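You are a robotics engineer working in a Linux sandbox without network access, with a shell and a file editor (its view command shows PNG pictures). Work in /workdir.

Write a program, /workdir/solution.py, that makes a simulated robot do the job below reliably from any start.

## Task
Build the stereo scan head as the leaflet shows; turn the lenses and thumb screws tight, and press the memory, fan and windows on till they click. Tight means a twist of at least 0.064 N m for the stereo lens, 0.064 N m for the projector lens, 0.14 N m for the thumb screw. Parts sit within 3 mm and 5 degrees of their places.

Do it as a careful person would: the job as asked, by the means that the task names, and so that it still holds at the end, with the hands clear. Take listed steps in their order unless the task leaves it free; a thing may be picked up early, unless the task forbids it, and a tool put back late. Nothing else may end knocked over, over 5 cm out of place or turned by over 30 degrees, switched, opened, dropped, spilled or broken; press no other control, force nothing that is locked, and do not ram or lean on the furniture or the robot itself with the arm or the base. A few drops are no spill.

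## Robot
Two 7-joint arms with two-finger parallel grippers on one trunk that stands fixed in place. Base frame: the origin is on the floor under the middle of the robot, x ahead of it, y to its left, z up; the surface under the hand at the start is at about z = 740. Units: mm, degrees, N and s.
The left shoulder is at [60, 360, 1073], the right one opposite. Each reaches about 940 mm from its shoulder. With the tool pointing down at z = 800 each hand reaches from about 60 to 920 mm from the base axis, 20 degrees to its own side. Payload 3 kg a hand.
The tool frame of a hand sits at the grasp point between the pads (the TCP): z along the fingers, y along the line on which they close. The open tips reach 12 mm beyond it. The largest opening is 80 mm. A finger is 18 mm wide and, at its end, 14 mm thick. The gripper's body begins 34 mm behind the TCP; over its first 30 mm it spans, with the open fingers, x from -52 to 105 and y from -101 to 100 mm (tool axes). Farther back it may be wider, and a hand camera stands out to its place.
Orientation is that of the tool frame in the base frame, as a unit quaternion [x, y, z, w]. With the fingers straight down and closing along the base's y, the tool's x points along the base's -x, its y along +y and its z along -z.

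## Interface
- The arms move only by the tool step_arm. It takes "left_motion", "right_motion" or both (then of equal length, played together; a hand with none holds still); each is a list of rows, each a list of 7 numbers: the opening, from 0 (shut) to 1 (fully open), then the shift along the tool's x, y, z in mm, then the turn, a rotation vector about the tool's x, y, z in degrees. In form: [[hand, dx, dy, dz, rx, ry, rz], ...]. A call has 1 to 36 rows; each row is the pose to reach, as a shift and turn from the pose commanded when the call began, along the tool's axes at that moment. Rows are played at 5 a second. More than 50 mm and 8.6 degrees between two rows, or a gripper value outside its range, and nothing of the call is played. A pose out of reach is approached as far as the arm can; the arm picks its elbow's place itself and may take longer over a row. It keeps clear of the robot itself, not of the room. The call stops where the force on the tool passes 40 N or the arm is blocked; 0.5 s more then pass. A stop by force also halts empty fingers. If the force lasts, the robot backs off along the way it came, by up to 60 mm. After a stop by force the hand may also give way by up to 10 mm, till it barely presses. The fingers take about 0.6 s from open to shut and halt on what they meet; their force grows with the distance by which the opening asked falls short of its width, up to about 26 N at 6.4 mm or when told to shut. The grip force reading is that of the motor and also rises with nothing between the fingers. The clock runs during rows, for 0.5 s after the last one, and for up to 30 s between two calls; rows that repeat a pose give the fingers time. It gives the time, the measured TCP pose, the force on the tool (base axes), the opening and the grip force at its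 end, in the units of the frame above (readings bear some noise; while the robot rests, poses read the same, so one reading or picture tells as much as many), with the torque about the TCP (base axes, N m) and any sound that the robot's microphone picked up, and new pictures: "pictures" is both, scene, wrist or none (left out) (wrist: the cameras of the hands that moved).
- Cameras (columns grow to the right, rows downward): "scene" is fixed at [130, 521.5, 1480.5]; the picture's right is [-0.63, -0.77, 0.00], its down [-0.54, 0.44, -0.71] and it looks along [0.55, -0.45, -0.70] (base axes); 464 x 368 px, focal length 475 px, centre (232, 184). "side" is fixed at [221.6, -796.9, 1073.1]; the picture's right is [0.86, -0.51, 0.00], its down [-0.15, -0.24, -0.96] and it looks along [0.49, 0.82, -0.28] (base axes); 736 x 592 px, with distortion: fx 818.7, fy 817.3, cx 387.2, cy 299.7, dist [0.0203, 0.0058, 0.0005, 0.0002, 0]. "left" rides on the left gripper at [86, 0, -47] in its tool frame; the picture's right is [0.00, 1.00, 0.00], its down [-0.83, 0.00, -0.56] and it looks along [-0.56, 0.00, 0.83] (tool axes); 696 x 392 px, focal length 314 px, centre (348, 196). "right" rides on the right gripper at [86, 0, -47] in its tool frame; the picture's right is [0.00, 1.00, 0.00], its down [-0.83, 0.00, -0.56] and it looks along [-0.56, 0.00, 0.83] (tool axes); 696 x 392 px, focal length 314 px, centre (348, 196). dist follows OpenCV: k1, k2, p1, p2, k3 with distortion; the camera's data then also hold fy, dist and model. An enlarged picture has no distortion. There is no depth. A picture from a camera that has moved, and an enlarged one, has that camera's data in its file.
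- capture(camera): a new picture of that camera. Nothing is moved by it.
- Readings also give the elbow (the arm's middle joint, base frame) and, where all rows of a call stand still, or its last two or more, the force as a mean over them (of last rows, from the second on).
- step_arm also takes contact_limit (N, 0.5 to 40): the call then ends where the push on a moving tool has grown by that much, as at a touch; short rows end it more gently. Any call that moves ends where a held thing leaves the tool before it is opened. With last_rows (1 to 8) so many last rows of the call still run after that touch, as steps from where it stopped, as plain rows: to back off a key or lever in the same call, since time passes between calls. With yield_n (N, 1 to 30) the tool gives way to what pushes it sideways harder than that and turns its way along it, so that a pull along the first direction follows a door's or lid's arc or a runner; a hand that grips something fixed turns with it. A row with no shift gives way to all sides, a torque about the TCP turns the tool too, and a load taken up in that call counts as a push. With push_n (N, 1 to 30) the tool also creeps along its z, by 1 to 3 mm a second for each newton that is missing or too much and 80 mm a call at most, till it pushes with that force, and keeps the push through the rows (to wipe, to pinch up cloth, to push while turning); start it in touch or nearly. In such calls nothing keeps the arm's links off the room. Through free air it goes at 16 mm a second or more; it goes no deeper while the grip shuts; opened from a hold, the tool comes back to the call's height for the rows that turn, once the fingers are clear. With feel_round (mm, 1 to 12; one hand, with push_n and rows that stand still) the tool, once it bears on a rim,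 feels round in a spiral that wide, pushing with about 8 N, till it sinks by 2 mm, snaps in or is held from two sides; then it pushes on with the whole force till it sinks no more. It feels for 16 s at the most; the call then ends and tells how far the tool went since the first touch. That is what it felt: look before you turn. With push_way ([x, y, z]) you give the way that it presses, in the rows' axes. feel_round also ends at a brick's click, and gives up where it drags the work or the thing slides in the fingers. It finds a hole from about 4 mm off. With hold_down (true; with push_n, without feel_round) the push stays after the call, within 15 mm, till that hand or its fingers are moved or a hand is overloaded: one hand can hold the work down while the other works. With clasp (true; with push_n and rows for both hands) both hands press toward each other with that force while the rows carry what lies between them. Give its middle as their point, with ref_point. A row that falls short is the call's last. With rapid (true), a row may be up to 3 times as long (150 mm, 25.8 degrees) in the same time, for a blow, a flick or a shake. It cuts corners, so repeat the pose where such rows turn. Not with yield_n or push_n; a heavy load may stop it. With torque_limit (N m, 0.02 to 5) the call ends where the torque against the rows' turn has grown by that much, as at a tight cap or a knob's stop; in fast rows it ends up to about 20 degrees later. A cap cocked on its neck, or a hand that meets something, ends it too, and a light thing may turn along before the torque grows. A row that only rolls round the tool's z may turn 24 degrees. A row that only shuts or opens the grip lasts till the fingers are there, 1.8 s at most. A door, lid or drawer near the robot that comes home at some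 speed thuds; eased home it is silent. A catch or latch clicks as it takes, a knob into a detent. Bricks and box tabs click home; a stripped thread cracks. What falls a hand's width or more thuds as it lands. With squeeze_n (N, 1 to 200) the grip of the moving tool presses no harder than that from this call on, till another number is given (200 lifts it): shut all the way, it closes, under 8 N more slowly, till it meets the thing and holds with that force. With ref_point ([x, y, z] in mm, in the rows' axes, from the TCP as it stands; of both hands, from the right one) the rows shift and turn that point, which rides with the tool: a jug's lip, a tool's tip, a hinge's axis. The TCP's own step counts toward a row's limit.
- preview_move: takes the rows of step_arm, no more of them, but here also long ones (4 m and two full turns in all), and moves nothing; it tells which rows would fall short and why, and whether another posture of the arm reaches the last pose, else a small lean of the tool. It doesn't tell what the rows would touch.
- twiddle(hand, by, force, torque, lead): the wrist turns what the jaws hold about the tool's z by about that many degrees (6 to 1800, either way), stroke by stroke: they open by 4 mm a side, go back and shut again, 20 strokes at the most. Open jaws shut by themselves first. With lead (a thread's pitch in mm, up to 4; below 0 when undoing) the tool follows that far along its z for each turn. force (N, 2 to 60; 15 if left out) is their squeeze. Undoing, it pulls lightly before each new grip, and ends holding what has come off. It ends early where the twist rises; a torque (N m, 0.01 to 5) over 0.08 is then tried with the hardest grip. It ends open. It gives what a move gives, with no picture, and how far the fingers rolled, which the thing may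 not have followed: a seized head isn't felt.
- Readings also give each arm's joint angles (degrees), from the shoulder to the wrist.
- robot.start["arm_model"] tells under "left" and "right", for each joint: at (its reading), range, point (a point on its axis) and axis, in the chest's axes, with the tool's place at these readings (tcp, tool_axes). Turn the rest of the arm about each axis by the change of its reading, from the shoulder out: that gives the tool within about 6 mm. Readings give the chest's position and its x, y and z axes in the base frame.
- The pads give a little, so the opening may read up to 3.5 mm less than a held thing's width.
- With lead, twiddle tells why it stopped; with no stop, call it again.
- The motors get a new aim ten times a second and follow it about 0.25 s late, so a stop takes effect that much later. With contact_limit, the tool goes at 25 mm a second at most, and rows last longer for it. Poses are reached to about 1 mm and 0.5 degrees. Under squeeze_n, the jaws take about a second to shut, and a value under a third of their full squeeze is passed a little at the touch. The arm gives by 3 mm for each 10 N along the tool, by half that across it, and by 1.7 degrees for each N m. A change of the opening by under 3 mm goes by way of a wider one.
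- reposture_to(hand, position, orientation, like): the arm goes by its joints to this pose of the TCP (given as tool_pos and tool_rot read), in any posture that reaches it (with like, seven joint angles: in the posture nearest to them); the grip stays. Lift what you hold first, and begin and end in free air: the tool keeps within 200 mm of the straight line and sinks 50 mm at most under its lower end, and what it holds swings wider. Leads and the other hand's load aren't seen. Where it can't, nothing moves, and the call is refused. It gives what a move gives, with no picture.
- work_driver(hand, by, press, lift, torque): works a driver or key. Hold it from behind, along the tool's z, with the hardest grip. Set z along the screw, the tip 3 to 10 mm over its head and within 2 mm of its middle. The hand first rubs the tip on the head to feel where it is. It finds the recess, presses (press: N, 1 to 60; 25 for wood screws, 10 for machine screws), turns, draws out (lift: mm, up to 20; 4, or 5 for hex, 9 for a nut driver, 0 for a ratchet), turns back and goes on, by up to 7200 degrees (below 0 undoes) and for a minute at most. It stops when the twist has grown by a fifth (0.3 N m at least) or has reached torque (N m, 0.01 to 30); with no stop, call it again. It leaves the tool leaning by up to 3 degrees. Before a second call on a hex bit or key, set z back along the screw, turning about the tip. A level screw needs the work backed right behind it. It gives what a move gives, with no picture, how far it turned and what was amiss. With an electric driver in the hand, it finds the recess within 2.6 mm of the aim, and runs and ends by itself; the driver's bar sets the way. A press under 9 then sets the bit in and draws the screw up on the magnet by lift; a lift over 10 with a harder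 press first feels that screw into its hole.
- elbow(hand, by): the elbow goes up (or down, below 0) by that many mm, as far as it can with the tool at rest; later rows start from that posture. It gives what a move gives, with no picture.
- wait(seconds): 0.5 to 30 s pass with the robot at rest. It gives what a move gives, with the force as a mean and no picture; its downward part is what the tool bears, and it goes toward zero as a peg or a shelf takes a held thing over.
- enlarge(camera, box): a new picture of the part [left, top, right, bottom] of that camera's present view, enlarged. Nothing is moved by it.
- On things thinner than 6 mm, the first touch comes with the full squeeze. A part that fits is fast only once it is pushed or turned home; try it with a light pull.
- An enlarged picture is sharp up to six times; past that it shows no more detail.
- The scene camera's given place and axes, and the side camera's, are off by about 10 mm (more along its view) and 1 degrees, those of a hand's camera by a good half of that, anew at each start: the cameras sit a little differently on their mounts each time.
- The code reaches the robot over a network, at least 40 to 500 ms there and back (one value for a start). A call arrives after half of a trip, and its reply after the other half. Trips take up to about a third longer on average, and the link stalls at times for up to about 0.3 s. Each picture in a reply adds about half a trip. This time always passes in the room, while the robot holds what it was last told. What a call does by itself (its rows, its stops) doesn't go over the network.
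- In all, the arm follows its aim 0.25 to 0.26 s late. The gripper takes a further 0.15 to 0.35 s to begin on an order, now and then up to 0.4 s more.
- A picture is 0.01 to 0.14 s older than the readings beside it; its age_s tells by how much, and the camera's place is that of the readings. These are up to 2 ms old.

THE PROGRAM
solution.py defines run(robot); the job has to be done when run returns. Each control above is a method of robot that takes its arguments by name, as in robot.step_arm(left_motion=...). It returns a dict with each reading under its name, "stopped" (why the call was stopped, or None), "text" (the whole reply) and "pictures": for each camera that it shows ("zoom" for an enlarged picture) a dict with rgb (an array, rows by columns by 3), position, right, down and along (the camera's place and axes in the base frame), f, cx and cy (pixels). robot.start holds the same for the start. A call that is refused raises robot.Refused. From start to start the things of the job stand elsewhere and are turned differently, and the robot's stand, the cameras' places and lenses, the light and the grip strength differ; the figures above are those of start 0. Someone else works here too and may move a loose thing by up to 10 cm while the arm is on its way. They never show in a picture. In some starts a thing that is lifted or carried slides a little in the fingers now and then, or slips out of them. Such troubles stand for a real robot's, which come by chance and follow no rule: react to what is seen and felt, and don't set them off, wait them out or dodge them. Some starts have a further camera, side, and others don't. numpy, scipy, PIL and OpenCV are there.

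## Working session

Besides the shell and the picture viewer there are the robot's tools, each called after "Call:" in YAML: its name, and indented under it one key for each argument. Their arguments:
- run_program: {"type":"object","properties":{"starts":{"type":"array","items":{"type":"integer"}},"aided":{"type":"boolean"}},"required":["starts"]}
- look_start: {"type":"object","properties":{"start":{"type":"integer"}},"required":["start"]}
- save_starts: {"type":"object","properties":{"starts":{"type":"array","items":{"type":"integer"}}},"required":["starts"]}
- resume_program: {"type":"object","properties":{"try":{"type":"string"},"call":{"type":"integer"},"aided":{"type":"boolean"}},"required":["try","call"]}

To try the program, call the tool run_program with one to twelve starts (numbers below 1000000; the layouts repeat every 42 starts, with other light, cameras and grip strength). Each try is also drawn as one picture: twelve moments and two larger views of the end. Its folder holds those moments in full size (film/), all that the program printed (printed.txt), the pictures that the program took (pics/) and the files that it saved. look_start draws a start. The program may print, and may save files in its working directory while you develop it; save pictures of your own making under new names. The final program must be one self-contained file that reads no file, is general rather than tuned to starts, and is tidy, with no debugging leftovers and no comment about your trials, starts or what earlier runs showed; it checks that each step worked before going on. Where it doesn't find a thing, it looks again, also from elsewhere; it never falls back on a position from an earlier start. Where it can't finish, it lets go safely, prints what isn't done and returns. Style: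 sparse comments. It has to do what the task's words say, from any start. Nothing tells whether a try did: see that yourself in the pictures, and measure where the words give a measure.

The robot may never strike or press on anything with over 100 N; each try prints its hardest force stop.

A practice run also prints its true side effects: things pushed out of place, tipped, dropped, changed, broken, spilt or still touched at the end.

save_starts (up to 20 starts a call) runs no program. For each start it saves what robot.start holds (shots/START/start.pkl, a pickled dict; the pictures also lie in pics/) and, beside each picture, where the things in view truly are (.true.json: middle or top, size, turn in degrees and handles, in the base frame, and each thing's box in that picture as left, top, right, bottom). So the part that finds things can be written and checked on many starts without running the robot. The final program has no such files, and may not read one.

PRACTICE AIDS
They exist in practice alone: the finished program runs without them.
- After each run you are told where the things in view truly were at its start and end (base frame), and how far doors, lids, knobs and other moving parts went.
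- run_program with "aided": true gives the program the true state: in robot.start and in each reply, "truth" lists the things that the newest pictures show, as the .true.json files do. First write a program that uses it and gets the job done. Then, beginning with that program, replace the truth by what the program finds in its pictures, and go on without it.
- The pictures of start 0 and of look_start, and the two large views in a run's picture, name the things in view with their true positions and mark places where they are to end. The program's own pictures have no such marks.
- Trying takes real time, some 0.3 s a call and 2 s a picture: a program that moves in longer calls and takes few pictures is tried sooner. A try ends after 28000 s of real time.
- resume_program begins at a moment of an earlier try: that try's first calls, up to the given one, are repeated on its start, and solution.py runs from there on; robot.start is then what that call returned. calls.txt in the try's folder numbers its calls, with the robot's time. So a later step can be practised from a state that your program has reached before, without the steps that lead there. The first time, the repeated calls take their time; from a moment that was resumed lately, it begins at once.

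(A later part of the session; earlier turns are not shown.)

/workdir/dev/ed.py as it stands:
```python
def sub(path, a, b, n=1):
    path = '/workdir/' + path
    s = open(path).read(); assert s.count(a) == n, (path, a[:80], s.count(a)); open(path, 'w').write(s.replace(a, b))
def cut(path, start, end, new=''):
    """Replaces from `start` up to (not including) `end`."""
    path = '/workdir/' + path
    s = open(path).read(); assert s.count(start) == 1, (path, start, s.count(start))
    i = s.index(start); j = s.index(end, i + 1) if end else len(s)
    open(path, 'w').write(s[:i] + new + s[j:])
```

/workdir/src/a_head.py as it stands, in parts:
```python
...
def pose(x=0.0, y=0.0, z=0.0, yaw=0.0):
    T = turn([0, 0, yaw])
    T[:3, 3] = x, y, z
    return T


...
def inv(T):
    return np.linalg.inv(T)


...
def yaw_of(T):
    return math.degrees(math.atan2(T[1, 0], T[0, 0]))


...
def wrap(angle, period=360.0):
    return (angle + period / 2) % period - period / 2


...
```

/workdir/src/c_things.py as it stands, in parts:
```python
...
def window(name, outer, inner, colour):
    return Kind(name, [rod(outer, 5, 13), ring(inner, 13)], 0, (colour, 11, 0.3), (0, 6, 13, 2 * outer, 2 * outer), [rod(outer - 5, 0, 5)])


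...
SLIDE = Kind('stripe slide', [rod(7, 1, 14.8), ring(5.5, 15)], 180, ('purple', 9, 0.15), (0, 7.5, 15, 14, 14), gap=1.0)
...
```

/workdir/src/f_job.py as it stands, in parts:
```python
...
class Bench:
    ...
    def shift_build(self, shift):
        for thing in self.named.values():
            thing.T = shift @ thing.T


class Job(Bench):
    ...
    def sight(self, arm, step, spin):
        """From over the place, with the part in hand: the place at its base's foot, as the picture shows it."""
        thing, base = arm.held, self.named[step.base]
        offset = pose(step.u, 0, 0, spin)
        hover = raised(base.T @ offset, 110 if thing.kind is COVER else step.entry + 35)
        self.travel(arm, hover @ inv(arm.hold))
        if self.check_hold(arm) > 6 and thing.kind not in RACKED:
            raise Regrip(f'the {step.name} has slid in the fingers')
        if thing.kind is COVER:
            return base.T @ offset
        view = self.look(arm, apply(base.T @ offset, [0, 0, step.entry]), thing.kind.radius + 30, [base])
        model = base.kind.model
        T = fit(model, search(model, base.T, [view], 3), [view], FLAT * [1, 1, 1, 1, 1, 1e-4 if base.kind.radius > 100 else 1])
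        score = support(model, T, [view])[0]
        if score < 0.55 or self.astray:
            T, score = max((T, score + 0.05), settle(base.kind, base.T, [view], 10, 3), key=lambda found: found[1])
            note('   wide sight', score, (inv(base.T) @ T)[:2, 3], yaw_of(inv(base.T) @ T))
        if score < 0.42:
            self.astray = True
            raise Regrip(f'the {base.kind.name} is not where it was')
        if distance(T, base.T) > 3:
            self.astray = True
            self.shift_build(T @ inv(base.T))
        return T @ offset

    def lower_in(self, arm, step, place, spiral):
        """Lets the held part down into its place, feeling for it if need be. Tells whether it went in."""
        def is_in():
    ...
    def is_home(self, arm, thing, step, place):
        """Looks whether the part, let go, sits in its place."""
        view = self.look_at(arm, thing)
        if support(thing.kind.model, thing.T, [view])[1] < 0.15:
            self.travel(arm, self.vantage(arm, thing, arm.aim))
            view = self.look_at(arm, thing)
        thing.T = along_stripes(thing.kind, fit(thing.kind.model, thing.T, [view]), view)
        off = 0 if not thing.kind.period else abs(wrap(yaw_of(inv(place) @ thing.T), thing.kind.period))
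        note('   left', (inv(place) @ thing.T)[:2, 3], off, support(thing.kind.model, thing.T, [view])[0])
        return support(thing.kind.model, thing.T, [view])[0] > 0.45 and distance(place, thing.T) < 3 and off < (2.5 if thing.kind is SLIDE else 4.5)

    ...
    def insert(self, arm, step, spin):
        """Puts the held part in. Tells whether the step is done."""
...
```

```bash
cd /workdir && sed -n '540,560p' runs/036_start53/calls.txt | cut -c1-250; cat src/b_vision.py
```

```text
540 1611.0 s twiddle
541 1615.1 s step_arm
542 1623.0 s twiddle
543 1627.1 s step_arm
544 1635.0 s twiddle
545 1639.2 s step_arm
546 1647.1 s twiddle
547 1651.5 s step_arm
548 1659.3 s twiddle
549 1663.6 s step_arm
550 1671.8 s twiddle
551 1675.9 s step_arm
552 1683.8 s twiddle
553 1688.1 s step_arm
554 1689.6 s step_arm
555 1697.5 s twiddle
556 1701.7 s step_arm
557 1709.6 s twiddle
558 1713.9 s step_arm
559 1721.8 s twiddle
560 1726.3 s step_arm
# ---------------------------------------------------------------- edge models

def box(w, d, z0, z1, x=0.0, y=0.0):
    return 'box', x, y, w / 2, d / 2, z0, z1


def rod(r, z0, z1, x=0.0, y=0.0):
    return 'rod', x, y, r, r, z0, z1


def rect(w, d, z, x=0.0, y=0.0):
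    return box(w, d, z, z, x, y)


def ring(r, z, x=0.0, y=0.0):
    return rod(r, z, z, x, y)


def line(a, b, gap):
    a, b = np.array(a, float), np.array(b, float)
    length = np.linalg.norm(b - a)
    trim = min(1.2, length / 4)
    n = int(np.clip((length - 2 * trim) / gap, 3, 40)) + 1 if length > 2.5 else 0
    along = unit(b - a)
    return a + np.outer(trim + (np.arange(n) + 0.5) / max(n, 1) * (length - 2 * trim), along), np.tile(along, (n, 1))


def outline(shape, z, gap):
    kind, x, y, a, b = shape[:5]
    if kind == 'rod':
        n = max(12, int(2 * math.pi * a / gap))
        t = (np.arange(n) + 0.5) * 2 * math.pi / n
        return [(np.c_[x + a * np.cos(t), y + a * np.sin(t), np.full(n, z)], np.c_[-np.sin(t), np.cos(t), 0 * t])]
    c = [(x - a, y - b, z), (x + a, y - b, z), (x + a, y + b, z), (x - a, y + b, z)]
    return [line(c[i], c[(i + 1) % 4], gap) for i in range(4)]


def signed_distance(solids, points):
    def corner(p, q):
        return np.hypot(np.maximum(p, 0), np.maximum(q, 0)) + np.minimum(np.maximum(p, q), 0)
    least = np.inf
    for kind, x, y, a, b, z0, z1 in solids:
        dx, dy, dz = (np.abs(points[..., i] - middle) for i, middle in enumerate((x, y, (z0 + z1) / 2)))
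        aside = np.hypot(dx, dy) - a if kind == 'rod' else corner(dx - a, dy - b)
        least = np.minimum(least, corner(aside, dz - (z1 - z0) / 2))
    return least


def hidden(shape, points, eye, shrink=0.25):
    """Which points the solid hides from the eye."""
    kind, x, y, a, b, z0, z1 = shape
    o = points - [x, y, (z0 + z1) / 2]
    d = eye - points
    d = np.where(np.abs(d) < 1e-6, 1e-6, d)
    half = np.array([a, b, (z1 - z0) / 2]) - shrink
    t0, t1 = (-half - o) / d, (half - o) / d
    near, far = np.minimum(t0, t1).max(-1), np.maximum(t0, t1).min(-1)
    if kind == 'rod':
        qa, qb = (d[..., :2] ** 2).sum(-1), (o[..., :2] * d[..., :2]).sum(-1)
        root = np.sqrt(np.maximum(qb ** 2 - qa * ((o[..., :2] ** 2).sum(-1) - half[0] ** 2), 0))
        near, far = np.maximum(near, (-qb - root) / qa), np.minimum(far, (-qb + root) / qa)
    return (far > near + 1e-9) & (far > 0) & (near < 1)


def unhidden(points, eye, blockers):
    seen = np.ones(np.shape(points)[:-1], bool)
    for T, solids in blockers:
        local, local_eye = apply(inv(T), points), apply(inv(T), eye)
        for s in solids:
            seen &= ~hidden(s, local, local_eye, 0)
    return seen


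class Model:
    """Solids and flat marks. Those in `mute` only hide what lies behind them."""

    def __init__(self, shapes, mute=(), gap=2.0):
        self.shapes, self.gap = list(shapes), gap
        self.solids = [s for s in list(shapes) + list(mute) if s[6] > s[5]]
        self.fixed = []
        for s in self.shapes:
            kind, x, y, a, b, z0, z1 = s
            parts = outline(s, z1, gap)
            if z1 > z0:
                parts += outline(s, z0, gap)
                if kind == 'box':
                    parts += [line((x + i * a, y + j * b, z0), (x + i * a, y + j * b, z1), gap)
                              for i in (-1, 1) for j in (-1, 1)]
            self.fixed.append(parts)

    def edges(self, eye):
        points, ways, owner = [], [], []
        for i, (s, parts) in enumerate(zip(self.shapes, self.fixed)):
            kind, x, y, r, _, z0, z1 = s
            if kind == 'rod' and z1 > z0:
                towards = math.atan2(eye[1] - y, eye[0] - x)
                spread = math.acos(min(1, r / max(math.hypot(eye[0] - x, eye[1] - y), 1e-6)))
                feet = [(x + r * math.cos(t), y + r * math.sin(t)) for t in (towards - spread, towards + spread)]
                parts = parts + [line((*f, z0), (*f, z1), self.gap) for f in feet]
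            for p, w in parts:
                points.append(p), ways.append(w), owner.append(np.full(len(p), i))
        points, ways, owner = np.concatenate(points), np.concatenate(ways), np.concatenate(owner)
        seen = np.linalg.norm(np.cross(ways, unit(eye - points)), axis=1) > 0.25
        for s in self.solids:
            seen &= ~hidden(s, points, eye)
        return points[seen], ways[seen], owner[seen]


# ---------------------------------------------------------------- pictures

TONES = np.float32([[9, 20, 11], [9, -20, 11], [9, 0, -22]])  # brightness and two colour differences


def sample(image, uv):
    flat = np.asarray(uv, np.float32).reshape(-1, 2)
    padded = np.resize(flat, (len(flat) // 1000 + 1, 1000, 2))
    out = cv2.remap(image, padded, None, cv2.INTER_LINEAR, borderMode=cv2.BORDER_REPLICATE)
    return out.reshape((-1,) + image.shape[2:])[:len(flat)].reshape(uv.shape[:-1] + image.shape[2:])


class View:
    """A picture. `mount` is the camera's shared correction: shift, turn and focal scale."""

    def __init__(self, picture, mount, blockers=()):
        self.rgb = picture['rgb'].astype(np.float32)
        self.tone = cv2.GaussianBlur(np.sqrt(self.rgb + 8) @ TONES, (0, 0), 0.7)
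        self.given = np.eye(4)
        axes = np.array([picture['right'], picture['down'], picture['along']]).T
        self.given[:3, :3] = Rotation.from_matrix(axes).as_matrix()
        self.given[:3, 3] = picture['position']
        self.focal, self.centre = picture['f'], np.array([picture['cx'], picture['cy']]) - 0.5
        self.size = np.array(self.rgb.shape[1::-1])
        self.mount, self.blockers, self.masks, self.cameras = mount, list(blockers), {}, {}

    def colours_only(self):
        view = copy.copy(self)
        view.tone = self.tone * np.float32([0, 1, 1])
        return view

    @property
    def camera(self):
        key = self.mount.tobytes()
        if key not in self.cameras:
            self.cameras[key] = nudge(self.given, self.mount)
        return self.cameras[key]

    def hsv(self):
        """Hue, saturation and value, with the table taken as a grey of value 1."""
        pixels = self.rgb[::4, ::4].reshape(-1, 3)
        pale = pixels[np.ptp(pixels, axis=1) < 0.25 * pixels.max(1)]
        grey = np.median(pale if len(pale) > 50 else pixels, axis=0)
        return cv2.split(cv2.cvtColor(cv2.blur(self.rgb, (2, 2)) / grey.astype(np.float32), cv2.COLOR_RGB2HSV))

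    @property
    def f(self):
        return self.focal * (1 + self.mount[6])

    def project(self, points):
        q = apply(inv(self.camera), points)
        return self.centre + self.f * q[..., :2] / np.maximum(q[..., 2:], 1.0)

    def on_plane(self, uv, z):
        C = self.camera
        ray = np.concatenate([(np.asarray(uv) - self.centre) / self.f, np.ones(np.shape(uv)[:-1] + (1,))], -1) @ C[:3, :3].T
        return C[:3, 3] + ray * (z - C[2, 3]) / np.minimum(ray[..., 2:], -1e-3)

    def shows(self, points, margin=3):
        uv = self.project(points)
        return ((uv > margin) & (uv < self.size - 1 - margin)).all(-1) & unhidden(points, self.camera[:3, 3], self.blockers)


# ---------------------------------------------------------------- fitting

class Edges:
    """A model's visible edge points in a view, with their pixels and the pixels' normals."""

    def __init__(self, model, T, view):
        C = view.camera
        points, ways, owner = model.edges(apply(inv(T), C[:3, 3]))
        self.all = len(points)
        points, ways = apply(T, points), ways @ T[:3, :3].T
        seen = view.shows(points)
        self.view, self.points, self.owner = view, points[seen], owner[seen]
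        self.uv = view.project(self.points)
        self.way = unit(view.project(self.points + 0.1 * ways[seen]) - self.uv)
        self.normal = self.way[:, ::-1] * [1, -1]
        self.scale = view.f / np.maximum(apply(inv(C), self.points)[:, 2], 1.0)

    def match(self, reach):
        """Looks along each normal for the picture's edge, up to `reach` mm away."""
        span = np.maximum(reach * self.scale, 1.5)
        n = int(min(2 * span.max(), 40)) + 2 if len(span) else 3
        steps = np.linspace(-1, 1, 2 * n + 1)
        at = self.uv[:, None] + (span[:, None] * steps)[..., None] * self.normal[:, None]
        slope = 0
        for side in (-1.2, 0, 1.2):
            p = at + side * self.way[:, None]
            half = 0.75 * self.normal[:, None]
            slope = slope + sample(self.view.tone, p + half) - sample(self.view.tone, p - half)
        slope = np.linalg.norm(slope, axis=-1) / 3
        inner = slope[:, 1:-1]
        peak = (inner >= slope[:, :-2]) & (inner > slope[:, 2:])
        worth = peak * inner / (inner + 15) * np.exp(-1.2 * steps[1:-1] ** 2)
        k, rows = worth.argmax(1) + 1, np.arange(len(span))
        a, b, c = slope[rows, k - 1], slope[rows, k], slope[rows, k + 1]
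        sub = np.clip((a - c) / (2 * np.minimum(a - 2 * b + c, -1e-6)), -0.5, 0.5)
        self.found = self.uv + ((steps[k] + sub / n) * span)[:, None] * self.normal
        self.weight = peak[rows, k - 1] * b ** 2 / (b ** 2 + 8 ** 2)
        return self

    def linearise(self, T):
        """Misses in mm and their derivatives by the thing's pose and by the camera's mount."""
        C, f = self.view.camera, self.view.f
        q = apply(inv(C), self.points)
        flat = q[:, :2] / q[:, 2:]
        miss = ((self.found - self.view.centre - f * flat) * self.normal).sum(1) / self.scale
        radial = (flat * self.normal).sum(1)
        g = np.c_[self.normal, -radial]
        by_mount = np.c_[-g, -np.cross(q, g), radial * q[:, 2]]
        g = g @ C[:3, :3].T @ T[:3, :3]
        return miss, np.c_[g, np.cross(apply(inv(T), self.points), g)], by_mount

    def trust(self, miss, reach):
        width = np.maximum(0.35 * reach, 0.5 / self.scale)
        return self.weight / (1 + (miss / width) ** 2) ** 2 / (0.3 ** 2 + (0.6 / self.scale) ** 2)


FLAT = np.array([20, 20, 1e-3, 1e-5, 1e-5, 0.5])


def fit(model, T, views, free=FLAT, plane=None, reaches=(2.5, 1.5, 1.0, 0.7)):
    """Refines the pose; `free` is how far it may go along and about the axes of `plane`, else the level ones."""
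    plane = pose(*T[:3, 3], yaw_of(T)) if plane is None else plane
    rest, gone = inv(plane) @ T, np.zeros(6)
    for reach in reaches:
        matches = [Edges(model, plane @ rest, v).match(reach) for v in views]
        terms = [m.linearise(plane) for m in matches]
        step = np.zeros(6)
        for _ in range(4):
            H = np.diag(1 / np.square(free))
            b = -H @ gone
            for m, (miss, J, _) in zip(matches, terms):
                w = m.trust(miss - J @ step, reach)
                H = H + (J.T * w) @ J
                b = b + (J.T * w) @ miss
            step = np.linalg.solve(H, b)
        plane, gone = nudge(plane, step), gone + step
    return plane @ rest


def support(model, T, views):
    """The share of the model's visible edges that the pictures bear out, and the share that is in view."""
    good = seen = every = 0
    for v in views:
        m = Edges(model, T, v).match(0.9)
        miss = m.linearise(T)[0]
        good += (m.weight * np.exp(-(miss / np.maximum(0.6, 1.0 / m.scale)) ** 2)).sum()
        seen, every = seen + len(miss), every + m.all
    return good / max(seen, 1), seen / max(every, 1)


def contrast(model, T, views, shifts, step, count=130):
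    """For each of the shifts, `step` apart, how much the pictures change across the model's edges."""
    total, used = np.zeros(len(shifts)), 1e-6
    for v in views:
        e = Edges(model, T, v)
        if len(e.uv):
            pick = np.unique(np.linspace(0, len(e.uv) - 1, count).astype(int))
            uv = v.project(e.points[pick] + shifts[:, None])
            half = max(0.9, 0.6 * step * np.median(e.scale)) * e.normal[pick]
            slope = np.linalg.norm(sample(v.tone, uv + half) - sample(v.tone, uv - half), axis=-1)
            total, used = total + (slope / (slope + 25)).sum(1), used + len(pick)
    return total / used


def search(model, T, views, radius, step=1.0, yaws=(0,)):
    """The best of all level shifts up to `radius` and of the given turns about the vertical."""
    plane, axis = pose(*T[:3, 3], yaw_of(T)), np.arange(-radius, radius + step / 2, step)
    shifts = patch(axis, axis, [0]) @ plane[:3, :3].T
    turned = [plane @ pose(yaw=yaw) @ inv(plane) @ T for yaw in yaws]
    scores = np.array([contrast(model, A, views, shifts, step) for A in turned])
    i, k = np.unravel_index(scores.argmax(), scores.shape)
    return pose(*shifts[k]) @ turned[i]


def adjust(model, T, views, reaches, alone=None):
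    """Refines the views' camera mount together with the pose of a thing on the table.

    `alone` gives the poses at which each view by itself shows the thing, while the mount is still far off."""
    mount, prior = views[0].mount, 1 / np.square([8, 8, 10, 0.02, 0.02, 0.02, 0.01, 30, 30, 0.05])
    for reach in reaches:
        terms = []
        for view, A in zip(views, alone or [T] * len(views)):
            m = Edges(model, A, view).match(reach)
            m.points = apply(T @ inv(A), m.points)
            miss, by_pose, by_mount = m.linearise(T)
            terms.append((m, miss, np.c_[by_mount, by_pose[:, [0, 1, 5]]]))
        step = np.zeros(10)
        for k in range(6):
            H, b = np.diag(prior), -prior * np.r_[mount, 0, 0, 0]
            for m, miss, J in terms:
                w = m.trust(miss - J @ step, 40 / 2 ** k if alone else reach)
                H, b = H + (J.T * w) @ J, b + (J.T * w) @ miss
            step = np.linalg.solve(H, b)
        mount += step[:7]
        T, alone = nudge(T, [*step[7:9], 0, 0, 0, step[9]]), None
    return T
```

```bash
cd /workdir && cat src/c_x_fallen.py
```

```text
# ---------------------------------------------------------------- finding a thing however it lies

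def surface(solids, gap):
    """Evenly spread points on the solids' outside, and their normals."""
    points, normals = [], []
    for s in solids:
        _, x, y, a, b, z0, z1 = s
        xs, ys, zs = (low + (np.arange(n) + 0.5) * (high - low) / n for low, high in ((x - a, x + a), (y - b, y + b), (z0, z1))
                      for n in [max(1, round((high - low) / gap))])
        for z, up in ((z0, -1), (z1, 1)):
            face = patch(xs, ys, [z])
            points.append(face[signed_distance([s], face) < 0.01]), normals.append(np.tile([0, 0, up], (len(points[-1]), 1)))
        for p, way in (part for z in zs for part in outline(s, z, gap)):
            points.append(p), normals.append(np.cross(way, [0, 0, 1]))
    points, normals = np.concatenate(points), np.concatenate(normals)
    outside = signed_distance(solids, points + 0.3 * normals) >= 0
    return points[outside], normals[outside]


class Likeness:
    """A part as seen from any side: its edges, with further `marks`, and its colours. Later coats hide earlier ones."""

    def __init__(self, kind, marks, *coats):
        self.model, self.solids = Model(dict.fromkeys(kind.model.shapes + kind.solids + marks), gap=kind.model.gap), kind.solids
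        self.colours = list(dict.fromkeys(c[0] for c in coats if c[0]))
        points, normals = surface(kind.solids, (kind.radius + kind.height / 2) / 16)
        colour = np.zeros(len(points), int)
        for name, shape in coats[1:]:
            colour[signed_distance([shape], points) < 0.05] = self.colours.index(name) if name else -1
        keep = np.random.default_rng(0).permutation(np.flatnonzero(colour >= 0))
        self.points, self.normals, self.colour = points[keep], normals[keep], colour[keep]
        self.main = self.colours[0].split()[0]
        self.middle = points[colour == 0].mean(0) if kind in (BOARD, TEXTURE) else points.mean(0)

    def agreement(self, T, views, shifts=np.zeros((1, 3)), count=2000, bonus=0.0):
        """For each of the shifts, the share of the surface in view that has its colour, with a bonus for its area."""
        good, seen = np.zeros(len(shifts)), 1e-6
        for view in views:
            eye = apply(inv(T), view.camera[:3, 3])
            facing = (unit(eye - self.points) * self.normals).sum(1)
            front = np.flatnonzero(facing > 0.15)
            pick = front[:count]
            points = apply(T, self.points[pick])
            free = view.shows(points) & unhidden(self.points[pick] + 0.3 * self.normals[pick], eye, [(np.eye(4), self.solids)])
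            uv, weight = view.project(points + shifts[:, None]), facing[pick] * free * max(1, len(front) / count)
            for i in set(self.colour[pick]):
                these = self.colour[pick] == i
                good += sample(colour_map(view, self.colours[i]), uv[:, these]) @ weight[these]
            seen += weight.sum()
        return good / seen + bonus * np.log(good / len(self.points) + 0.02)

    def score(self, T, views):
        return (support(self.model, T, views)[0] + 2 * self.agreement(T, views)[0]) / 3


CHIPS = [box(3.1, 9.6, 10, 20.5, 0, y) for y in (-7, 7)]
CONTACTS = box(3.1, 29, 1, 5)
LIKENESS = {kind: Likeness(kind, *rest) for kind, *rest in (
    (BOARD, [], ['green'], ('grey', box(33.6, 33.6, 2, 11, -13)), (None, rect(30, 30, 11, -13)), ('grey', box(8.1, 37.1, 2, 9.3, 22))),
    (SINK, [], ['orange smooth'], ('ribbed', box(27, 28, 5, 20))),
    (FAN, [], ['black'], (None, rod(15, 0, 12)), ('black', ring(5, 0)), ('pale', ring(4.6, 12))),
    (MEMORY, CHIPS + [CONTACTS], ['blue'], ('black', CHIPS[0]), ('black', CHIPS[1]), ('yellow', CONTACTS)),
    (SCREW, [], ['grey'], ('ribbed', rod(10.6, 15.5, 24)), ('ribbed', rod(2, 0, 12))),
    (PROJECTOR, [], ['yellow'], ('grey', rod(11, 24.5, 30)), (None, ring(8, 30))),
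    (CAMERA, [], ['red'], ('grey', rod(15, 26.6, 31.8)), (None, ring(12.9, 31.8))),
    (SLIDE, [], ['purple'], ('grey', ring(5.5, 14.8))),
    (LENS, [], ['black'], ('pale', rod(12.5, 0, 3.4)), ('black', ring(10, 0))),
    (BEAM_LENS, [ring(11, 0), ring(15.5, 16.8)], ['grey'], ('ribbed', rod(15.5, 0.5, 16.8)), ('grey smooth', rod(15.5, 17, 33.5))),
    (CARTRIDGE, [], ['orange']),
    (COVER, [], ['blue']),
    (TEXTURE, [], ['green'], ('black', rod(7, 40.5, 57))),
    *((kind, [ring(kind.model.shapes[1][3] - 1, 0)], [colour], (None, rod(kind.model.shapes[1][3], 0, 13)))
      for kind, colour in ((RED, 'red'), (GREEN, 'green'), (WHITE, 'grey'))))}


def steepness(view, blur=0.0):
    tone = cv2.GaussianBlur(view.tone, (0, 0), blur) if blur else view.tone
    return np.sqrt(sum(np.square(d).sum(-1) for d in np.gradient(tone, axis=(0, 1))))


def colour_map(view, words):
    """How well each pixel suits the colour and finish, from 0 to 1."""
    if (words,) not in view.masks:
        hue, saturation, value = view.hsv
        vivid = np.clip((saturation - 0.22) / 0.16, 0, 1) * (value > 0.15)
        light = np.clip((value - 0.45) / 0.25, 0, 1)
        steep = cv2.GaussianBlur(steepness(view, 0.6), (0, 0), 3)
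        ribbed = steep ** 2 / (steep ** 2 + 9 * np.percentile(steep, 30) ** 2)
        maps = {name: vivid * ((hue - low) % 360 < high - low) for name, (low, high) in HUES.items()}
        maps['green'] = np.clip((saturation - 0.1) / 0.1, 0, 1) * (value > 0.25) * (np.abs(hue - 130) < 35)
        maps.update(grey=1 - vivid, pale=(1 - vivid) * light, black=(1 - vivid) * (1 - light), ribbed=ribbed, smooth=1 - ribbed)
        view.masks[words,] = np.float32(np.mean([maps[w] for w in words.split()], axis=0))
    return view.masks[words,]


def shadow(view, things, grow):
    """The pixels that the things cover."""
    mask = np.zeros(view.size[::-1], np.uint8)
    for thing in things:
        for s in thing.kind.solids:
            kind, x, y, a, b, z0, z1 = s
            rim = np.array([(math.cos(t), math.sin(t)) for t in np.arange(12) * math.pi / 6] if kind == 'rod' else [(1, 1), (1, -1), (-1, 1), (-1, -1)])
            points = apply(thing.T, [(*p, z) for p in rim * [a + grow, b + grow] + [x, y] for z in (z0, z1 + grow)])
            if (apply(inv(view.camera), points)[:, 2] > 10).all():
                cv2.fillConvexPoly(mask, cv2.convexHull(np.round(view.project(points)).astype(np.int32)), 1)
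    return mask


ALIKE = {'red': 'red orange', 'orange': 'red orange yellow', 'yellow': 'orange yellow'}


def strangeness(kind, view, things, leaflet):
    """How much each pixel looks like the thing and not like those that are known."""
    colour, covers = LIKENESS[kind].main, [t for t in things if t.kind is COVER]
    others = [t for t in things if t.kind is not COVER]
    spots = view.on_plane(np.stack(np.meshgrid(*map(np.arange, view.size)), -1), TABLE)
    across, _, ahead = np.moveaxis(apply(inv(leaflet), spots), -1, 0)
    on_table = (spots[..., 0] > 466) & (spots[..., 0] < 1100) & ((ahead > 8) | (np.abs(across) > 240))
    if kind is MEMORY:
        blue = colour_map(view, 'blue') * (1 - shadow(view, covers, 2))
        return np.maximum(blue, 2 * colour_map(view, 'yellow')) * (1 - 0.5 * shadow(view, others, 0)) * on_table
    if colour == 'black':
        return colour_map(view, colour) * (1 - shadow(view, [t for t in things if t.kind is not CHASSIS], 2)) * on_table
    if colour != 'grey':
        alike = [t for t in things if t.kind in LIKENESS and LIKENESS[t.kind].main in ALIKE.get(colour, colour)]
        return colour_map(view, colour) * (1 - shadow(view, alike, 2)) * (0.5 + 0.5 * on_table)
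    steep = steepness(view)
    edges = cv2.morphologyEx(np.uint8(steep > 3 + 3 * np.median(steep)), cv2.MORPH_CLOSE, disc(9)) * colour_map(view, 'grey')
    edges *= on_table * (1 - 0.6 * shadow(view, things, 4)) * (1 - shadow(view, [t for t in things if t.kind is not CHASSIS], 2))
    on_blue = shadow(view, covers, -2) > shadow(view, [t for t in others if t.kind is not CHASSIS and t.middle[2] > TABLE + 80], 2)
    return np.where(on_blue, colour_map(view, 'pale'), edges)


def places(kind, views, things, leaflet, near, radius, step):
    """Scores and points, the best first, at which several views show something like the thing."""
    axis = np.arange(-radius, radius + 1, step)
    size = np.sort(np.ptp(kind.skin, axis=0)) / 2
    points = patch(near[0] + axis, near[1] + axis, TABLE + np.arange(2, 110, step))
    points = points[(points[:, 0] > 455) & (np.abs(points[:, 2] - near[2]) <= radius)]
    room = Obstacles(things).clearance(points[:, None])
    points = points[(room > size[0] - step - 3) & (room < size[2] + step)]
    total, count = np.zeros(len(points)), np.zeros(len(points))
    for v in views:
        scale = v.f / np.linalg.norm(v.camera[:3, 3] - near)
        blurred = cv2.GaussianBlur(np.float32(strangeness(kind, v, things, leaflet)), (0, 0), 0.6 * min(size[2], 22) * scale)
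        seen = v.shows(points)
        total, count = total + seen * np.sqrt(np.minimum(sample(blurred, v.project(points)), 1)), count + seen
    scores, found = (total / (count + 0.5)) ** 2 / (1 + (np.linalg.norm((points - near)[:, :2], axis=1) / 250) ** 2), []
    while len(found) < 4 and scores.max(initial=0) > 0.04:
        found.append((scores.max(), points[scores.argmax()]))
        scores[np.linalg.norm(points - found[-1][1], axis=1) < min(2 * size[2] + 8, 60)] = 0
    return found


def attitudes(kind, step):
    """Orientations, some `step` degrees apart, that differ in looks."""
    period = 0 if kind.round else kind.period
    for tilt in np.linspace(0, 180, 2 * round(90 / step) + 1):
        for yaw in np.linspace(0, 360, max(1, round(360 / step * math.sin(math.radians(tilt)))), endpoint=False):
            for spin in np.linspace(0, period, max(1, round(period / step)), endpoint=False):
                yield pose(yaw=yaw) @ turn([tilt, 0, 0]) @ pose(yaw=spin)


def by_lettering(T, views):
    """The cartridge's pose, turned over if the word on its side reads upside down."""
    angle, z = np.meshgrid(np.radians(np.arange(0, 360, 2)), np.arange(22, 7.9, -0.25))
    normals = np.stack([np.cos(angle), np.sin(angle), 0 * z], -1)
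    points, ink, seen = apply(T, 8 * normals + z[..., None] * [0, 0, 1]), 0, 0.1
    for v in views:
        weight = np.maximum((unit(v.camera[:3, 3] - points) * (normals @ T[:3, :3].T)).sum(-1) - 0.25, 0) * v.shows(points)
        red = sample(v.rgb[..., 0], v.project(points))
        ink, seen = ink + weight * np.clip(0.9 - red / (np.median(red, axis=0) + 1), 0, 1), seen + weight
    ink = np.float32(np.tile(ink / seen, 2))
    word = np.float32(np.tile(cv2.putText(np.zeros((49, 90), np.uint8), 'DRY', (22, 28), cv2.FONT_HERSHEY_SIMPLEX, 0.72, 1, 2), 2))
    as_is, over = (cv2.matchTemplate(a, word, cv2.TM_CCORR).max() for a in (ink, ink[::-1, ::-1].copy()))
    return T if as_is >= over else T @ pose(z=CARTRIDGE.height) @ turn([180, 0, 0])


def best_of(scored, count):
    return [M for _, M in sorted(scored, key=lambda s: -s[0])[:count]]


class Sighting:
    """Weighs poses of a thing near `point` against a few views. Poses named M are those of its middle."""

    def __init__(self, kind, views, point, obstacles):
        self.kind, self.look, self.point, self.obstacles = kind, LIKENESS[kind], point, obstacles
        self.foot = pose(*-self.look.middle)
        ball = point + patch(*[np.linspace(-1, 1, 7) * (kind.radius + 5)] * 2, np.linspace(-4, kind.radius, 4))
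        self.views = [copy.copy(v) for v in views]
        for v in self.views:
            v.blockers = [(T, [s]) for T, solids in v.blockers for s in solids if unhidden(ball, v.camera[:3, 3], [(T, [s])]).mean() < 0.97]

    def sunk(self, T, shifts):
        points = apply(T, self.kind.skin[::3]) + shifts[:, None]
        depth = np.maximum(TABLE - 2 - points[..., 2].min(1), -8 - self.obstacles.clearance(points))
        return np.clip(0.04 * depth, 0, 0.2)

    def rough(self, M, step, n, edges=True):
        T, shifts = M @ self.foot, patch(*[step * np.arange(-n, n + 1)] * 3)
        scores = self.look.agreement(T, self.views, shifts, 60, 0.2)
        if edges:
            scores += contrast(self.look.model, T, self.views, shifts, step, 50) - self.sunk(T, shifts)
        return scores.max(), pose(*shifts[scores.argmax()]) @ M

    def exact(self, T):
        free = np.array([5, 5, 5, 0.2, 0.2, 1e-4 if self.kind.round else 0.2])
        T = fit(self.look.model, T, self.views, free, T @ pose(z=self.kind.height / 2))
        shown = sum(len(Edges(self.look.model, T, v).uv) for v in self.views)
        return self.look.score(T, self.views) + 0.1 * math.log(shown + 1) - self.sunk(T, np.zeros((1, 3)))[0], T

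    def turns(self, angle):
        return [turn(r) for r in patch([-angle, 0, angle], [-angle, 0, angle], [0] if self.kind.round else [-angle, 0, angle])]

    def sure(self, T):
        """The pose, if the views bear it out."""
        edges, colours = support(self.look.model, T, self.views)[0], self.look.agreement(T, self.views)[0]
        note('   sighting', self.kind.name, edges, colours, T[:3, 3], tilt_of(T))
        return T if edges > 0.5 and colours > 0.6 and edges + colours > 1.3 else None

    def follow(self, T, reach, swing):
        """The thing's pose, from one that is off by up to `reach` mm and `swing` degrees."""
        found = [T @ inv(self.foot)]
        while reach > 2:
            found = best_of((self.rough(M @ R, reach / 3, 3) for M in found for R in self.turns(swing / 1.5)), 4)
            reach, swing = reach / 2, swing / 2
        return self.sure(best_of(map(self.exact, [T] + [M @ self.foot for M in found]), 1)[0])

    def recognise(self):
        """The thing's pose, however it lies."""
        kind, foot, rough = self.kind, self.foot, self.rough
        found = [pose(*self.point) @ R for R in attitudes(kind, 15 if kind.round else 22.5)]
        for step in () if kind.round else (kind.radius / 3, kind.radius / 7):
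            found = best_of((rough(M, step, 2, False) for M in found), max(200, len(found) // 3))
        found = best_of((rough(M, 3, 3 if kind.round else 2) for M in found[:300]), 40 if kind.round else 10)
        found = [best_of((rough(M @ R, 1.5, 1) for R in self.turns(6)), 1)[0] for M in found]
        found = best_of((self.exact(M @ foot) for M in found), 2)
        faces = [0, 0, 0], [180, 0, 0], [90, 0, 0], [-90, 0, 0], [0, 90, 0], [0, -90, 0]
        twins = [turn(faces[1])] if kind.round else [turn(r) @ pose(yaw=yaw) for yaw in range(0, kind.period, 90) for r in faces]
        half = pose(z=kind.height / 2)
        found += [M @ foot for M in best_of((rough(T @ half @ R @ inv(foot @ half), 1.5, 3) for T in found for R in twins), 6)]
        T = best_of(map(self.exact, found), 1)[0]
        return self.sure(by_lettering(T, self.views) if kind is CARTRIDGE else T)
```

```bash
cd /workdir && cat src/e_x_rescue.py
```

```text
# ---------------------------------------------------------------- planning for a thing that has fallen over

@functools.lru_cache(None)
def fine_surface(kind):
    return surface(kind.solids, min(1.5, kind.radius / 12))


def frame_of(y, z):
    T = np.eye(4)
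    T[:3, 1:3] = np.c_[unit(y), unit(z - (z @ unit(y)) * unit(y))]
    T[:3, 0] = np.cross(T[:3, 1], T[:3, 2])
    return T


def pinch(points, normals, x, z):
    """Shuts the pads on points in the tool's axes, with the TCP at x, z: the cost, the middle along y and the width."""
    dx, y, dz = (points - [x, 0, z]).T
    between = (np.abs(dx) < 10.5) & (dz < 13)
    under = between & (dz > -7)
    if not under.any() or dz.min() < -30:
        return None
    low, high = y[under].min(), y[under].max()
    sure = under & (np.abs(dx) < 8) & (dz > -5) & (dz < 11.2)
    touch = [np.c_[dx, dz][sure & (np.abs(y - side) < 0.3) & (k * normals[:, 1] > 0.95)] for k, side in ((-1, low), (1, high))]
    if not (len(touch[0]) and len(touch[1])) or high - low > 66 or np.abs(y[between] - (low + high) / 2).max() > (high - low) / 2 + 3:
        return None
    start, end = np.maximum(*(t.min(0) for t in touch)), np.minimum(*(t.max(0) for t in touch))
    extent = np.linalg.norm(end - start)
    if (end - start).min() < -0.5 or extent < 3:
        return None
    return max(0, 12 - extent) ** 2 / 25 + max(0, start[1] - 5) ** 2 / 6, (low + high) / 2, high - low


def pinches(kind, T):
    """Ways to grip the thing as it lies, as plans without an arm."""
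    (points, normals), up = fine_surface(kind), T[2, :3]
    axes = [k * np.eye(3)[i] for k in (-1, 1) for i in ((2,) if kind.round else (0, 1, 2))]
    if kind.round:
        axes += [pose(yaw=yaw)[:3, 1] for yaw in range(0, 360, 30)]
    floor = (points @ up).min()
    for y in (y for y in axes if abs(y @ up) < 0.5):
        for lean in range(-60, 61, 10):
            R = frame_of(y, -up) @ turn([0, lean, 0])
            local, facing, rise = points @ R[:3, :3], normals @ R[:3, :3], up @ R[:3, :3]
            middle, half = (local.max(0) + local.min(0)) / 2, np.ptp(local, axis=0) / 2
            for x in middle[0] + np.linspace(-1, 1, 7) * (half[0] + 1):
                lowest = (floor - rise[0] * x - rise[1] * middle[1] + 9 * abs(rise[0])) / rise[2] - 12
                for z in lowest + np.array([0.3, 2, 4.5, 7.5, 11, 15, 20, 27, 36]) / rise[2]:
                    found = pinch(local, facing, x, z)
                    if found:
                        cost = found[0] + abs(lean) / 40 + 4 * abs(y @ up) + abs(x - middle[0]) / 30
                        yield Plan(cost, grasp=R @ pose(x, found[1], z), width=round(found[2], 1))


def scoops(kind, T):
    """Loose grips across the thing's middle from any side, good only for moving it."""
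    points = apply(T, fine_surface(kind)[0])
    for yaw, lean, share in patch(range(0, 360, 15), range(-60, 61, 10), (0.1, 0.35)):
        level = points[:, 2].min() + share * np.ptp(points[:, 2]) + 9 * (math.cos(math.radians(lean)) + abs(math.sin(math.radians(lean))))
        H = hand_pose((*points.mean(0)[:2], level), yaw, lean) @ pose(z=-3)
        x, y, z = apply(inv(H), points).T
        across = y[(np.abs(x) < 10.5) & (z < 13)]
        if z.min() > -30 and len(across) and np.ptp(across) < 66:
            yield Plan(abs(lean) / 40 + np.ptp(across) / 8, grasp=inv(T) @ H @ pose(y=(across.min() + across.max()) / 2), width=round(np.ptp(across)), loose=True)


def awkward(arm, hands):
    """An extra cost for leaning poses near the ends of the wrist's ranges."""
    return np.array([max(0, abs(arm.wrist_turn(H)) - 125) / 8 + 60 * max(0, arm.forearm(H)[2] - 0.85) for H in hands])


def pickups(arm, T, ways, obstacles):
    """Those of the ways that this arm can take without touching anything, the cheapest first."""
    found = []
    for width in {round(w.width) for w in ways}:
        some = [w for w in ways if round(w.width) == width]
        for margin, penalty in MARGINS:
            hands, opening = [T @ w.grasp for w in some], width + 2 * margin
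            cost = stance_cost(arm, hands, opening, obstacles, 0.1) + awkward(arm, hands) + penalty
            for back in (8, 20):
                able = np.flatnonzero(np.isfinite(cost))
                cost[able] += 0.2 * stance_cost(arm, [backed(hands[i], back) for i in able], opening, obstacles)
            found += [w._replace(cost=w.cost + c, arm=arm, margin=margin) for w, c in zip(some, cost) if c < np.inf]
            some = [w for w, c in zip(some, cost) if c > 4]
    return sorted(found, key=lambda w: w.cost)


def lying_flat(kind, T):
    """The nearest attitude in which the thing lies on one of its faces; if it is round, with its y level."""
    up = T[2, :3]
    if kind.round:
        T = T @ pose(yaw=math.degrees(math.atan2(up[1], up[0])))
        up = T[2, :3]
    faces = [k * axis for axis in np.eye(3) for k in (-1, 1)]
    if kind is SCREW:
        faces[-1] = np.array([0.875, 0, 0.485])
    face = T[:3, :3] @ max(faces, key=lambda f: f @ up)
    return turn(unit(np.cross(face, [0, 0, 1])) * math.degrees(math.acos(min(face[2], 1.0)))) @ T


def settled(kind, T):
    """The pose as seen, made exact where the thing lies flat, and on the table, the chassis or the cover."""
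    half, flat = pose(z=kind.height / 2), lying_flat(kind, T)
    if kind.round:
        T = T @ pose(yaw=math.degrees(math.atan2(T[2, 1], T[2, 0])))
    if np.linalg.norm(rotvec_of(flat @ inv(T))) < 4.5:
        T = pose(*((T @ half)[:3, 3] - (flat @ half)[:3, 3])) @ flat
    lowest = T[2, 3] if tilt_of(T) < 0.1 else apply(T, kind.skin)[:, 2].min()
    gap = min(lowest - TABLE - np.array([0, 16, 73, 89]), key=abs)
    return raised(T, -gap) if abs(gap) < 2 or lowest < TABLE else T


def resting(kind, T, spot):
    """The pose T moved so that the thing touches the table, with its middle over the spot."""
    points = apply(T, kind.skin)
    return pose(*(spot[:2, 3] - points.mean(0)[:2]), TABLE - points[:, 2].min()) @ T


def set_down(kind, way, attitude, spot, obstacles):
    """The way, with the thing let go at the spot in that attitude at some yaw, or so near it that it settles there."""
    down = (attitude @ way.grasp)[:3, 2]
    lean, size = 180 - tilt_of(attitude @ way.grasp), np.ptp(apply(attitude, kind.skin), axis=0)
    slack = min(20, 0.6 * math.degrees(math.atan2(size[:2].min(), size[2])))
    best = NO_PLAN
    for tip in (t for t in np.linspace(0, slack, 3) if t <= lean < 60 + t):
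        tipped = turn(tip * unit(np.cross(down, [0, 0, -1]))) @ attitude
        goals = [resting(kind, pose(yaw=yaw_of(spot) + yaw) @ tipped, spot) for yaw in range(0, 360, 360 if kind is COVER else 30)]
        hands = [T @ way.grasp for T in goals]
        cost = way.cost + tip / 5 + stance_cost(way.arm, hands, way.width + 10, obstacles, 1) + awkward(way.arm, hands)
        best = cheapest([best, way._replace(cost=cost.min(), goal=goals[cost.argmin()])])
    return best


def fit_in(way, goal, period, obstacles):
    """The way, with the thing taken straight to its goal."""
    goals = [goal @ pose(yaw=yaw) for yaw in range(0, 360, period or 15)]
    hands = [T @ way.grasp for T in goals]
    if tilt_of(hands[0]) < 142:
        return NO_PLAN
    cost = way.cost + (180 - tilt_of(hands[0])) / 12 + stance_cost(way.arm, hands, way.width + 6, obstacles)
    return way._replace(cost=cost.min(), goal=goals[cost.argmin()])


def top_grasps(kind):
    low, top = kind.grip[1:3]
    return [Plan(abs(pitch) / 10 + max(0, 12 - (top - tips)) ** 2 / 18, grasp=G, width=grip_width(kind, yaw))
            for yaw in range(0, 360, 30 if kind.round else 90) if grip_width(kind, yaw)
            for pitch in (0, -15, 15, -30, 30) for tips in np.arange(low, top - 5, 2.0)
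            for G in [grasp_pose(kind, yaw, tips, pitch)] if clears(kind, G)]


def hands_apart(way, other):
    """The room between two hands on one thing, while the second comes and the first goes."""
    D, room = inv(way.grasp) @ other.grasp, np.inf
    for back in (0, 5, 14, 35, 80):
        for still, moving, T in ((way, other, D), (other, way, inv(D))):
            if room > 0:
                room = min(room, signed_distance(hand_solids(still.width), apply(T, hand_skin(moving.width + 7) - [0, 0, back])).min())
    return room


def meeting(kind, way, other, obstacles):
    """The cost and the thing's pose at which two hands, one from each side, can both hold it."""
    a, b = way.grasp[:3, 2], other.grasp[:3, 2]
    base = inv(frame_of(way.arm.sign * (b - a), a + b + 0.01 * way.grasp[:3, 0])) @ pose(z=-kind.height / 2)
    turns = [turn([roll, 0, 0]) @ turn([0, angle, 0]) @ base for roll in (0, -20, 20) for angle in range(0, 360, 20)]
    turns = [T for T in turns if max((T @ w.grasp)[2, 2] for w in (way, other)) < 0.2]
    best = np.inf, None
    for level in range(860, 1001, 35) if turns else ():
        poses = [pose(x, 0, level) @ T for x in (540, 600) for T in turns]
        cost = (level - 860) / 70
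        for w, back in ((way, 0), (way, 70), (other, 0), (other, 90)):
            hands = [T @ w.grasp @ pose(z=-back) for T in poses]
            cost = cost + stance_cost(w.arm, hands, 80, obstacles, 20) + awkward(w.arm, hands)
        best = min(best, (cost.min(), poses[cost.argmin()]), key=lambda b: b[0])
    return best


def handover(kind, ways, takers, obstacles, bound):
    """The cheapest of the ways, under the bound, from which the other hand can take the thing from its top."""
    pairs = []
    for way in ways[:150]:
        fitting = []
        for other in takers:
            if way.cost + other.cost < bound and other.arm is not way.arm and way.grasp[:3, 2] @ other.grasp[:3, 2] < 0.2 and len(fitting) < 6:
                room = hands_apart(way, other)
                if room > 0.8:
                    fitting.append((way.cost + other.cost + 8 * math.exp(-room / 2.5), way, other))
        pairs += fitting
    best = NO_PLAN
    for tries, (cost, way, other) in enumerate(sorted(pairs, key=lambda p: p[0])[:200:4]):
        if cost + 2 > min(bound, best.cost) or best.arm and tries > 10:
            break
        extra, at = meeting(kind, way, other, obstacles)
        best = cheapest([best, way._replace(cost=cost + extra, goal=at, handover=other._replace(margin=3.5))])
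    return best


def rescue(kind, T, arms, goal, spot, obstacles, relay=True):
    """A plan that rights the thing lying at T: with one hand, by a handover, or by way of a freer place. A thing
    that cannot stand goes straight to its goal."""
    def finish(way):
        return fit_in(way, goal, kind.period, obstacles) if kind in RACKED else set_down(kind, way, np.eye(4), spot, obstacles)

    def first(ways, then):
        best = NO_PLAN
        for way in ways:
            best = cheapest([best, then(way)]) if way.cost + 1 < best.cost else best
        return best

    def possible(ways):
        return sorted((w for arm in arms for w in pickups(arm, T, ways, obstacles)), key=lambda w: w.cost)

    def moved(way, there):
        return way._replace(goal=there, cost=way.cost + stance_cost(way.arm, [there @ way.grasp], way.width + 10, obstacles, -1.5)[0])

    ways = possible(list(pinches(kind, T)))
    best = first(ways, finish)
    if kind is COVER:
        return best
    if best.cost > 9:
        takers = sorted((finish(w._replace(arm=arm)) for w in top_grasps(kind) for arm in arms), key=lambda w: w.cost)
        best = cheapest([best, handover(kind, ways, takers, obstacles, best.cost)])
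    if relay and ways and best.cost > ways[0].cost + 14:
        for yaw in (0, 90, 180, 270):
            there = resting(kind, pose(yaw=yaw) @ lying_flat(kind, T), spot)
            way = first(ways[:40], lambda w: moved(w, there))
            if way.cost < best.cost:
                onward = rescue(kind, there, arms, goal, spot, obstacles, False).cost
                best = cheapest([best, way._replace(cost=onward + way.cost / 2 + 4)])
    if relay and not best.arm:
        poses = [resting(kind, pose(yaw=yaw) @ T, spot) for yaw in range(0, 360, 45)]
        best = first(possible(list(scoops(kind, T))), lambda w: cheapest(moved(w, there) for there in poses))
    return best
```

```bash
cd /workdir && cp -r src old/src_v6 && python3 - <<'E'
import sys; sys.path.insert(0,'dev')
from ed import sub
sub('src/c_things.py', "(0, 6, 13, 2 * outer, 2 * outer)", "(0, 7.2, 13, 2 * outer, 2 * outer)")
sub('src/f_job.py', """            self.shift_build(T @ inv(base.T))
        return T @ offset
""", """            self.shift_build(T @ inv(base.T))
        if step.kind is SLIDE:
            T = T @ pose(yaw=wrap(yaw_of(inv(T) @ self.named['chassis'].T), 180))
        return T @ offset
""")
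sub('src/f_job.py', "off < (2.5 if thing.kind is SLIDE else 4.5)", "off < (2 if thing.kind is SLIDE else 4.5)")
E
grep -h "^LOST" runs/025_*/log.txt runs/029_*/log.txt runs/031_*/log.txt runs/036_*/log.txt | sort | uniq -c | sort -rn; cat dev/e_drop.py
```

```text
      4 LOST the right screw has not run home
      4 LOST the cover has left the fingers
      4 LOST the camera module has left the fingers
      3 LOST the thumb screw has left the fingers
      3 LOST the heat sink is not where it was
      2 LOST the stereo lens is not where it was
      2 LOST the stereo lens has left the fingers
      2 LOST the red window has left the fingers
      2 LOST the pattern projector has left the fingers
      2 LOST the left screw has not run home
      2 LOST the drying cartridge is not where it was
      2 LOST the camera module is not where it was
      1 LOST the texture camera has left the fingers
      1 LOST the stripe slide has left the fingers
      1 LOST the projector lens has left the fingers
      1 LOST the processor board is not where it was
      1 LOST the processor board has left the fingers
      1 LOST the pattern projector is not where it was
      1 LOST the memory module has left the fingers
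      1 LOST the heat sink has left the fingers
      1 LOST the green window has left the fingers
      1 LOST the drying cartridge has left the fingers
POS = {0: [496, 162, 1066], 1: [547, 222, 1072], 2: [522, 235, 1014], 3: [530, 198, 1065], 4: [581, 276, 1013], 5: [544, 227, 1088], 6: [553, 211, 1003], 7: [644, 194, 1039], 8: [622, 255, 1104], 9: [477, 228, 1089], 10: [503, 147, 1007], 11: [604, 260, 1085], 12: [622, 221, 1006], 13: [576, 305, 1040], 14: [487, 167, 1028], 15: [583, 254, 1085], 16: [577, 147, 1103], 17: [507, 203, 1015], 18: [659, 148, 1090], 19: [634, 189, 1069]}

ORDERS = [['board*', 'memory*', 'heat sink*', 'fan*'], ['projector*', 'slide*', 'projector lens*'], ['left camera*', 'cartridge*', 'texture camera*', 'left lens*'],
          ['cover', 'left screw*', 'right screw*'], ['cover*', 'left red window*', 'white window*', 'green window*']]
def experiment(job):
    start = SPY._r.start
    n = min(POS, key=lambda k: np.linalg.norm(np.array(POS[k]) - start['left_tool_pos']))
    rng = np.random.default_rng(int(abs(start['left_wrist_force'][0]) * 1000) + n)
    pending = []
    def sight(arm, step, spin):
        if pending:
            pending.pop()
            thing, base = arm.held, job.named[step.base]
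            hover = raised(base.T @ pose(step.u, 0, 0, spin), 110 if thing.kind is COVER else step.entry + 35) @ inv(arm.hold)
            H = hover.copy(); t = rng.uniform(0.15, 0.8)
            H[:2, 3] += (1 - t) * (arm.aim - hover)[:2, 3]
            if thing.kind is not COVER:
                for _ in range(20):
                    L = pose(*H[:3, 3]) @ turn(unit(np.r_[rng.normal(size=2), 0]) * rng.choice([40, 55, 65])) @ pose(*-H[:3, 3]) @ H
                    if stance_cost(arm, [L], 80, job.obstacles(thing), 25)[0] + awkward(arm, [L])[0] < 2: H = L; break
            while job.obstacles(thing).clearance(apply(H @ arm.hold, thing.kind.skin)) < 25: H = raised(H, 5)
            job.travel(arm, H)
            arm.held = None
            arm.grip(80)
            note('DROP', thing.kind.name, thing.middle, tilt_of(thing.T))
            raise Lost('dropped on purpose')
        return Job.sight(job, arm, step, spin)
    job.sight = sight
    for name in ORDERS[n % 5]:
        step, = [s for s in STEPS if s.name == name.rstrip('*')]
        pending[:] = [1] * name.endswith('*')
        if step.base not in job.named: continue
        try:
            job.fit_part(step); save(job, step.name); print('done', name)
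        except Trouble as e:
            note('TROUBLE', traceback.format_exc()); print('failed', name, e); job.finish()
    job.finish()
```

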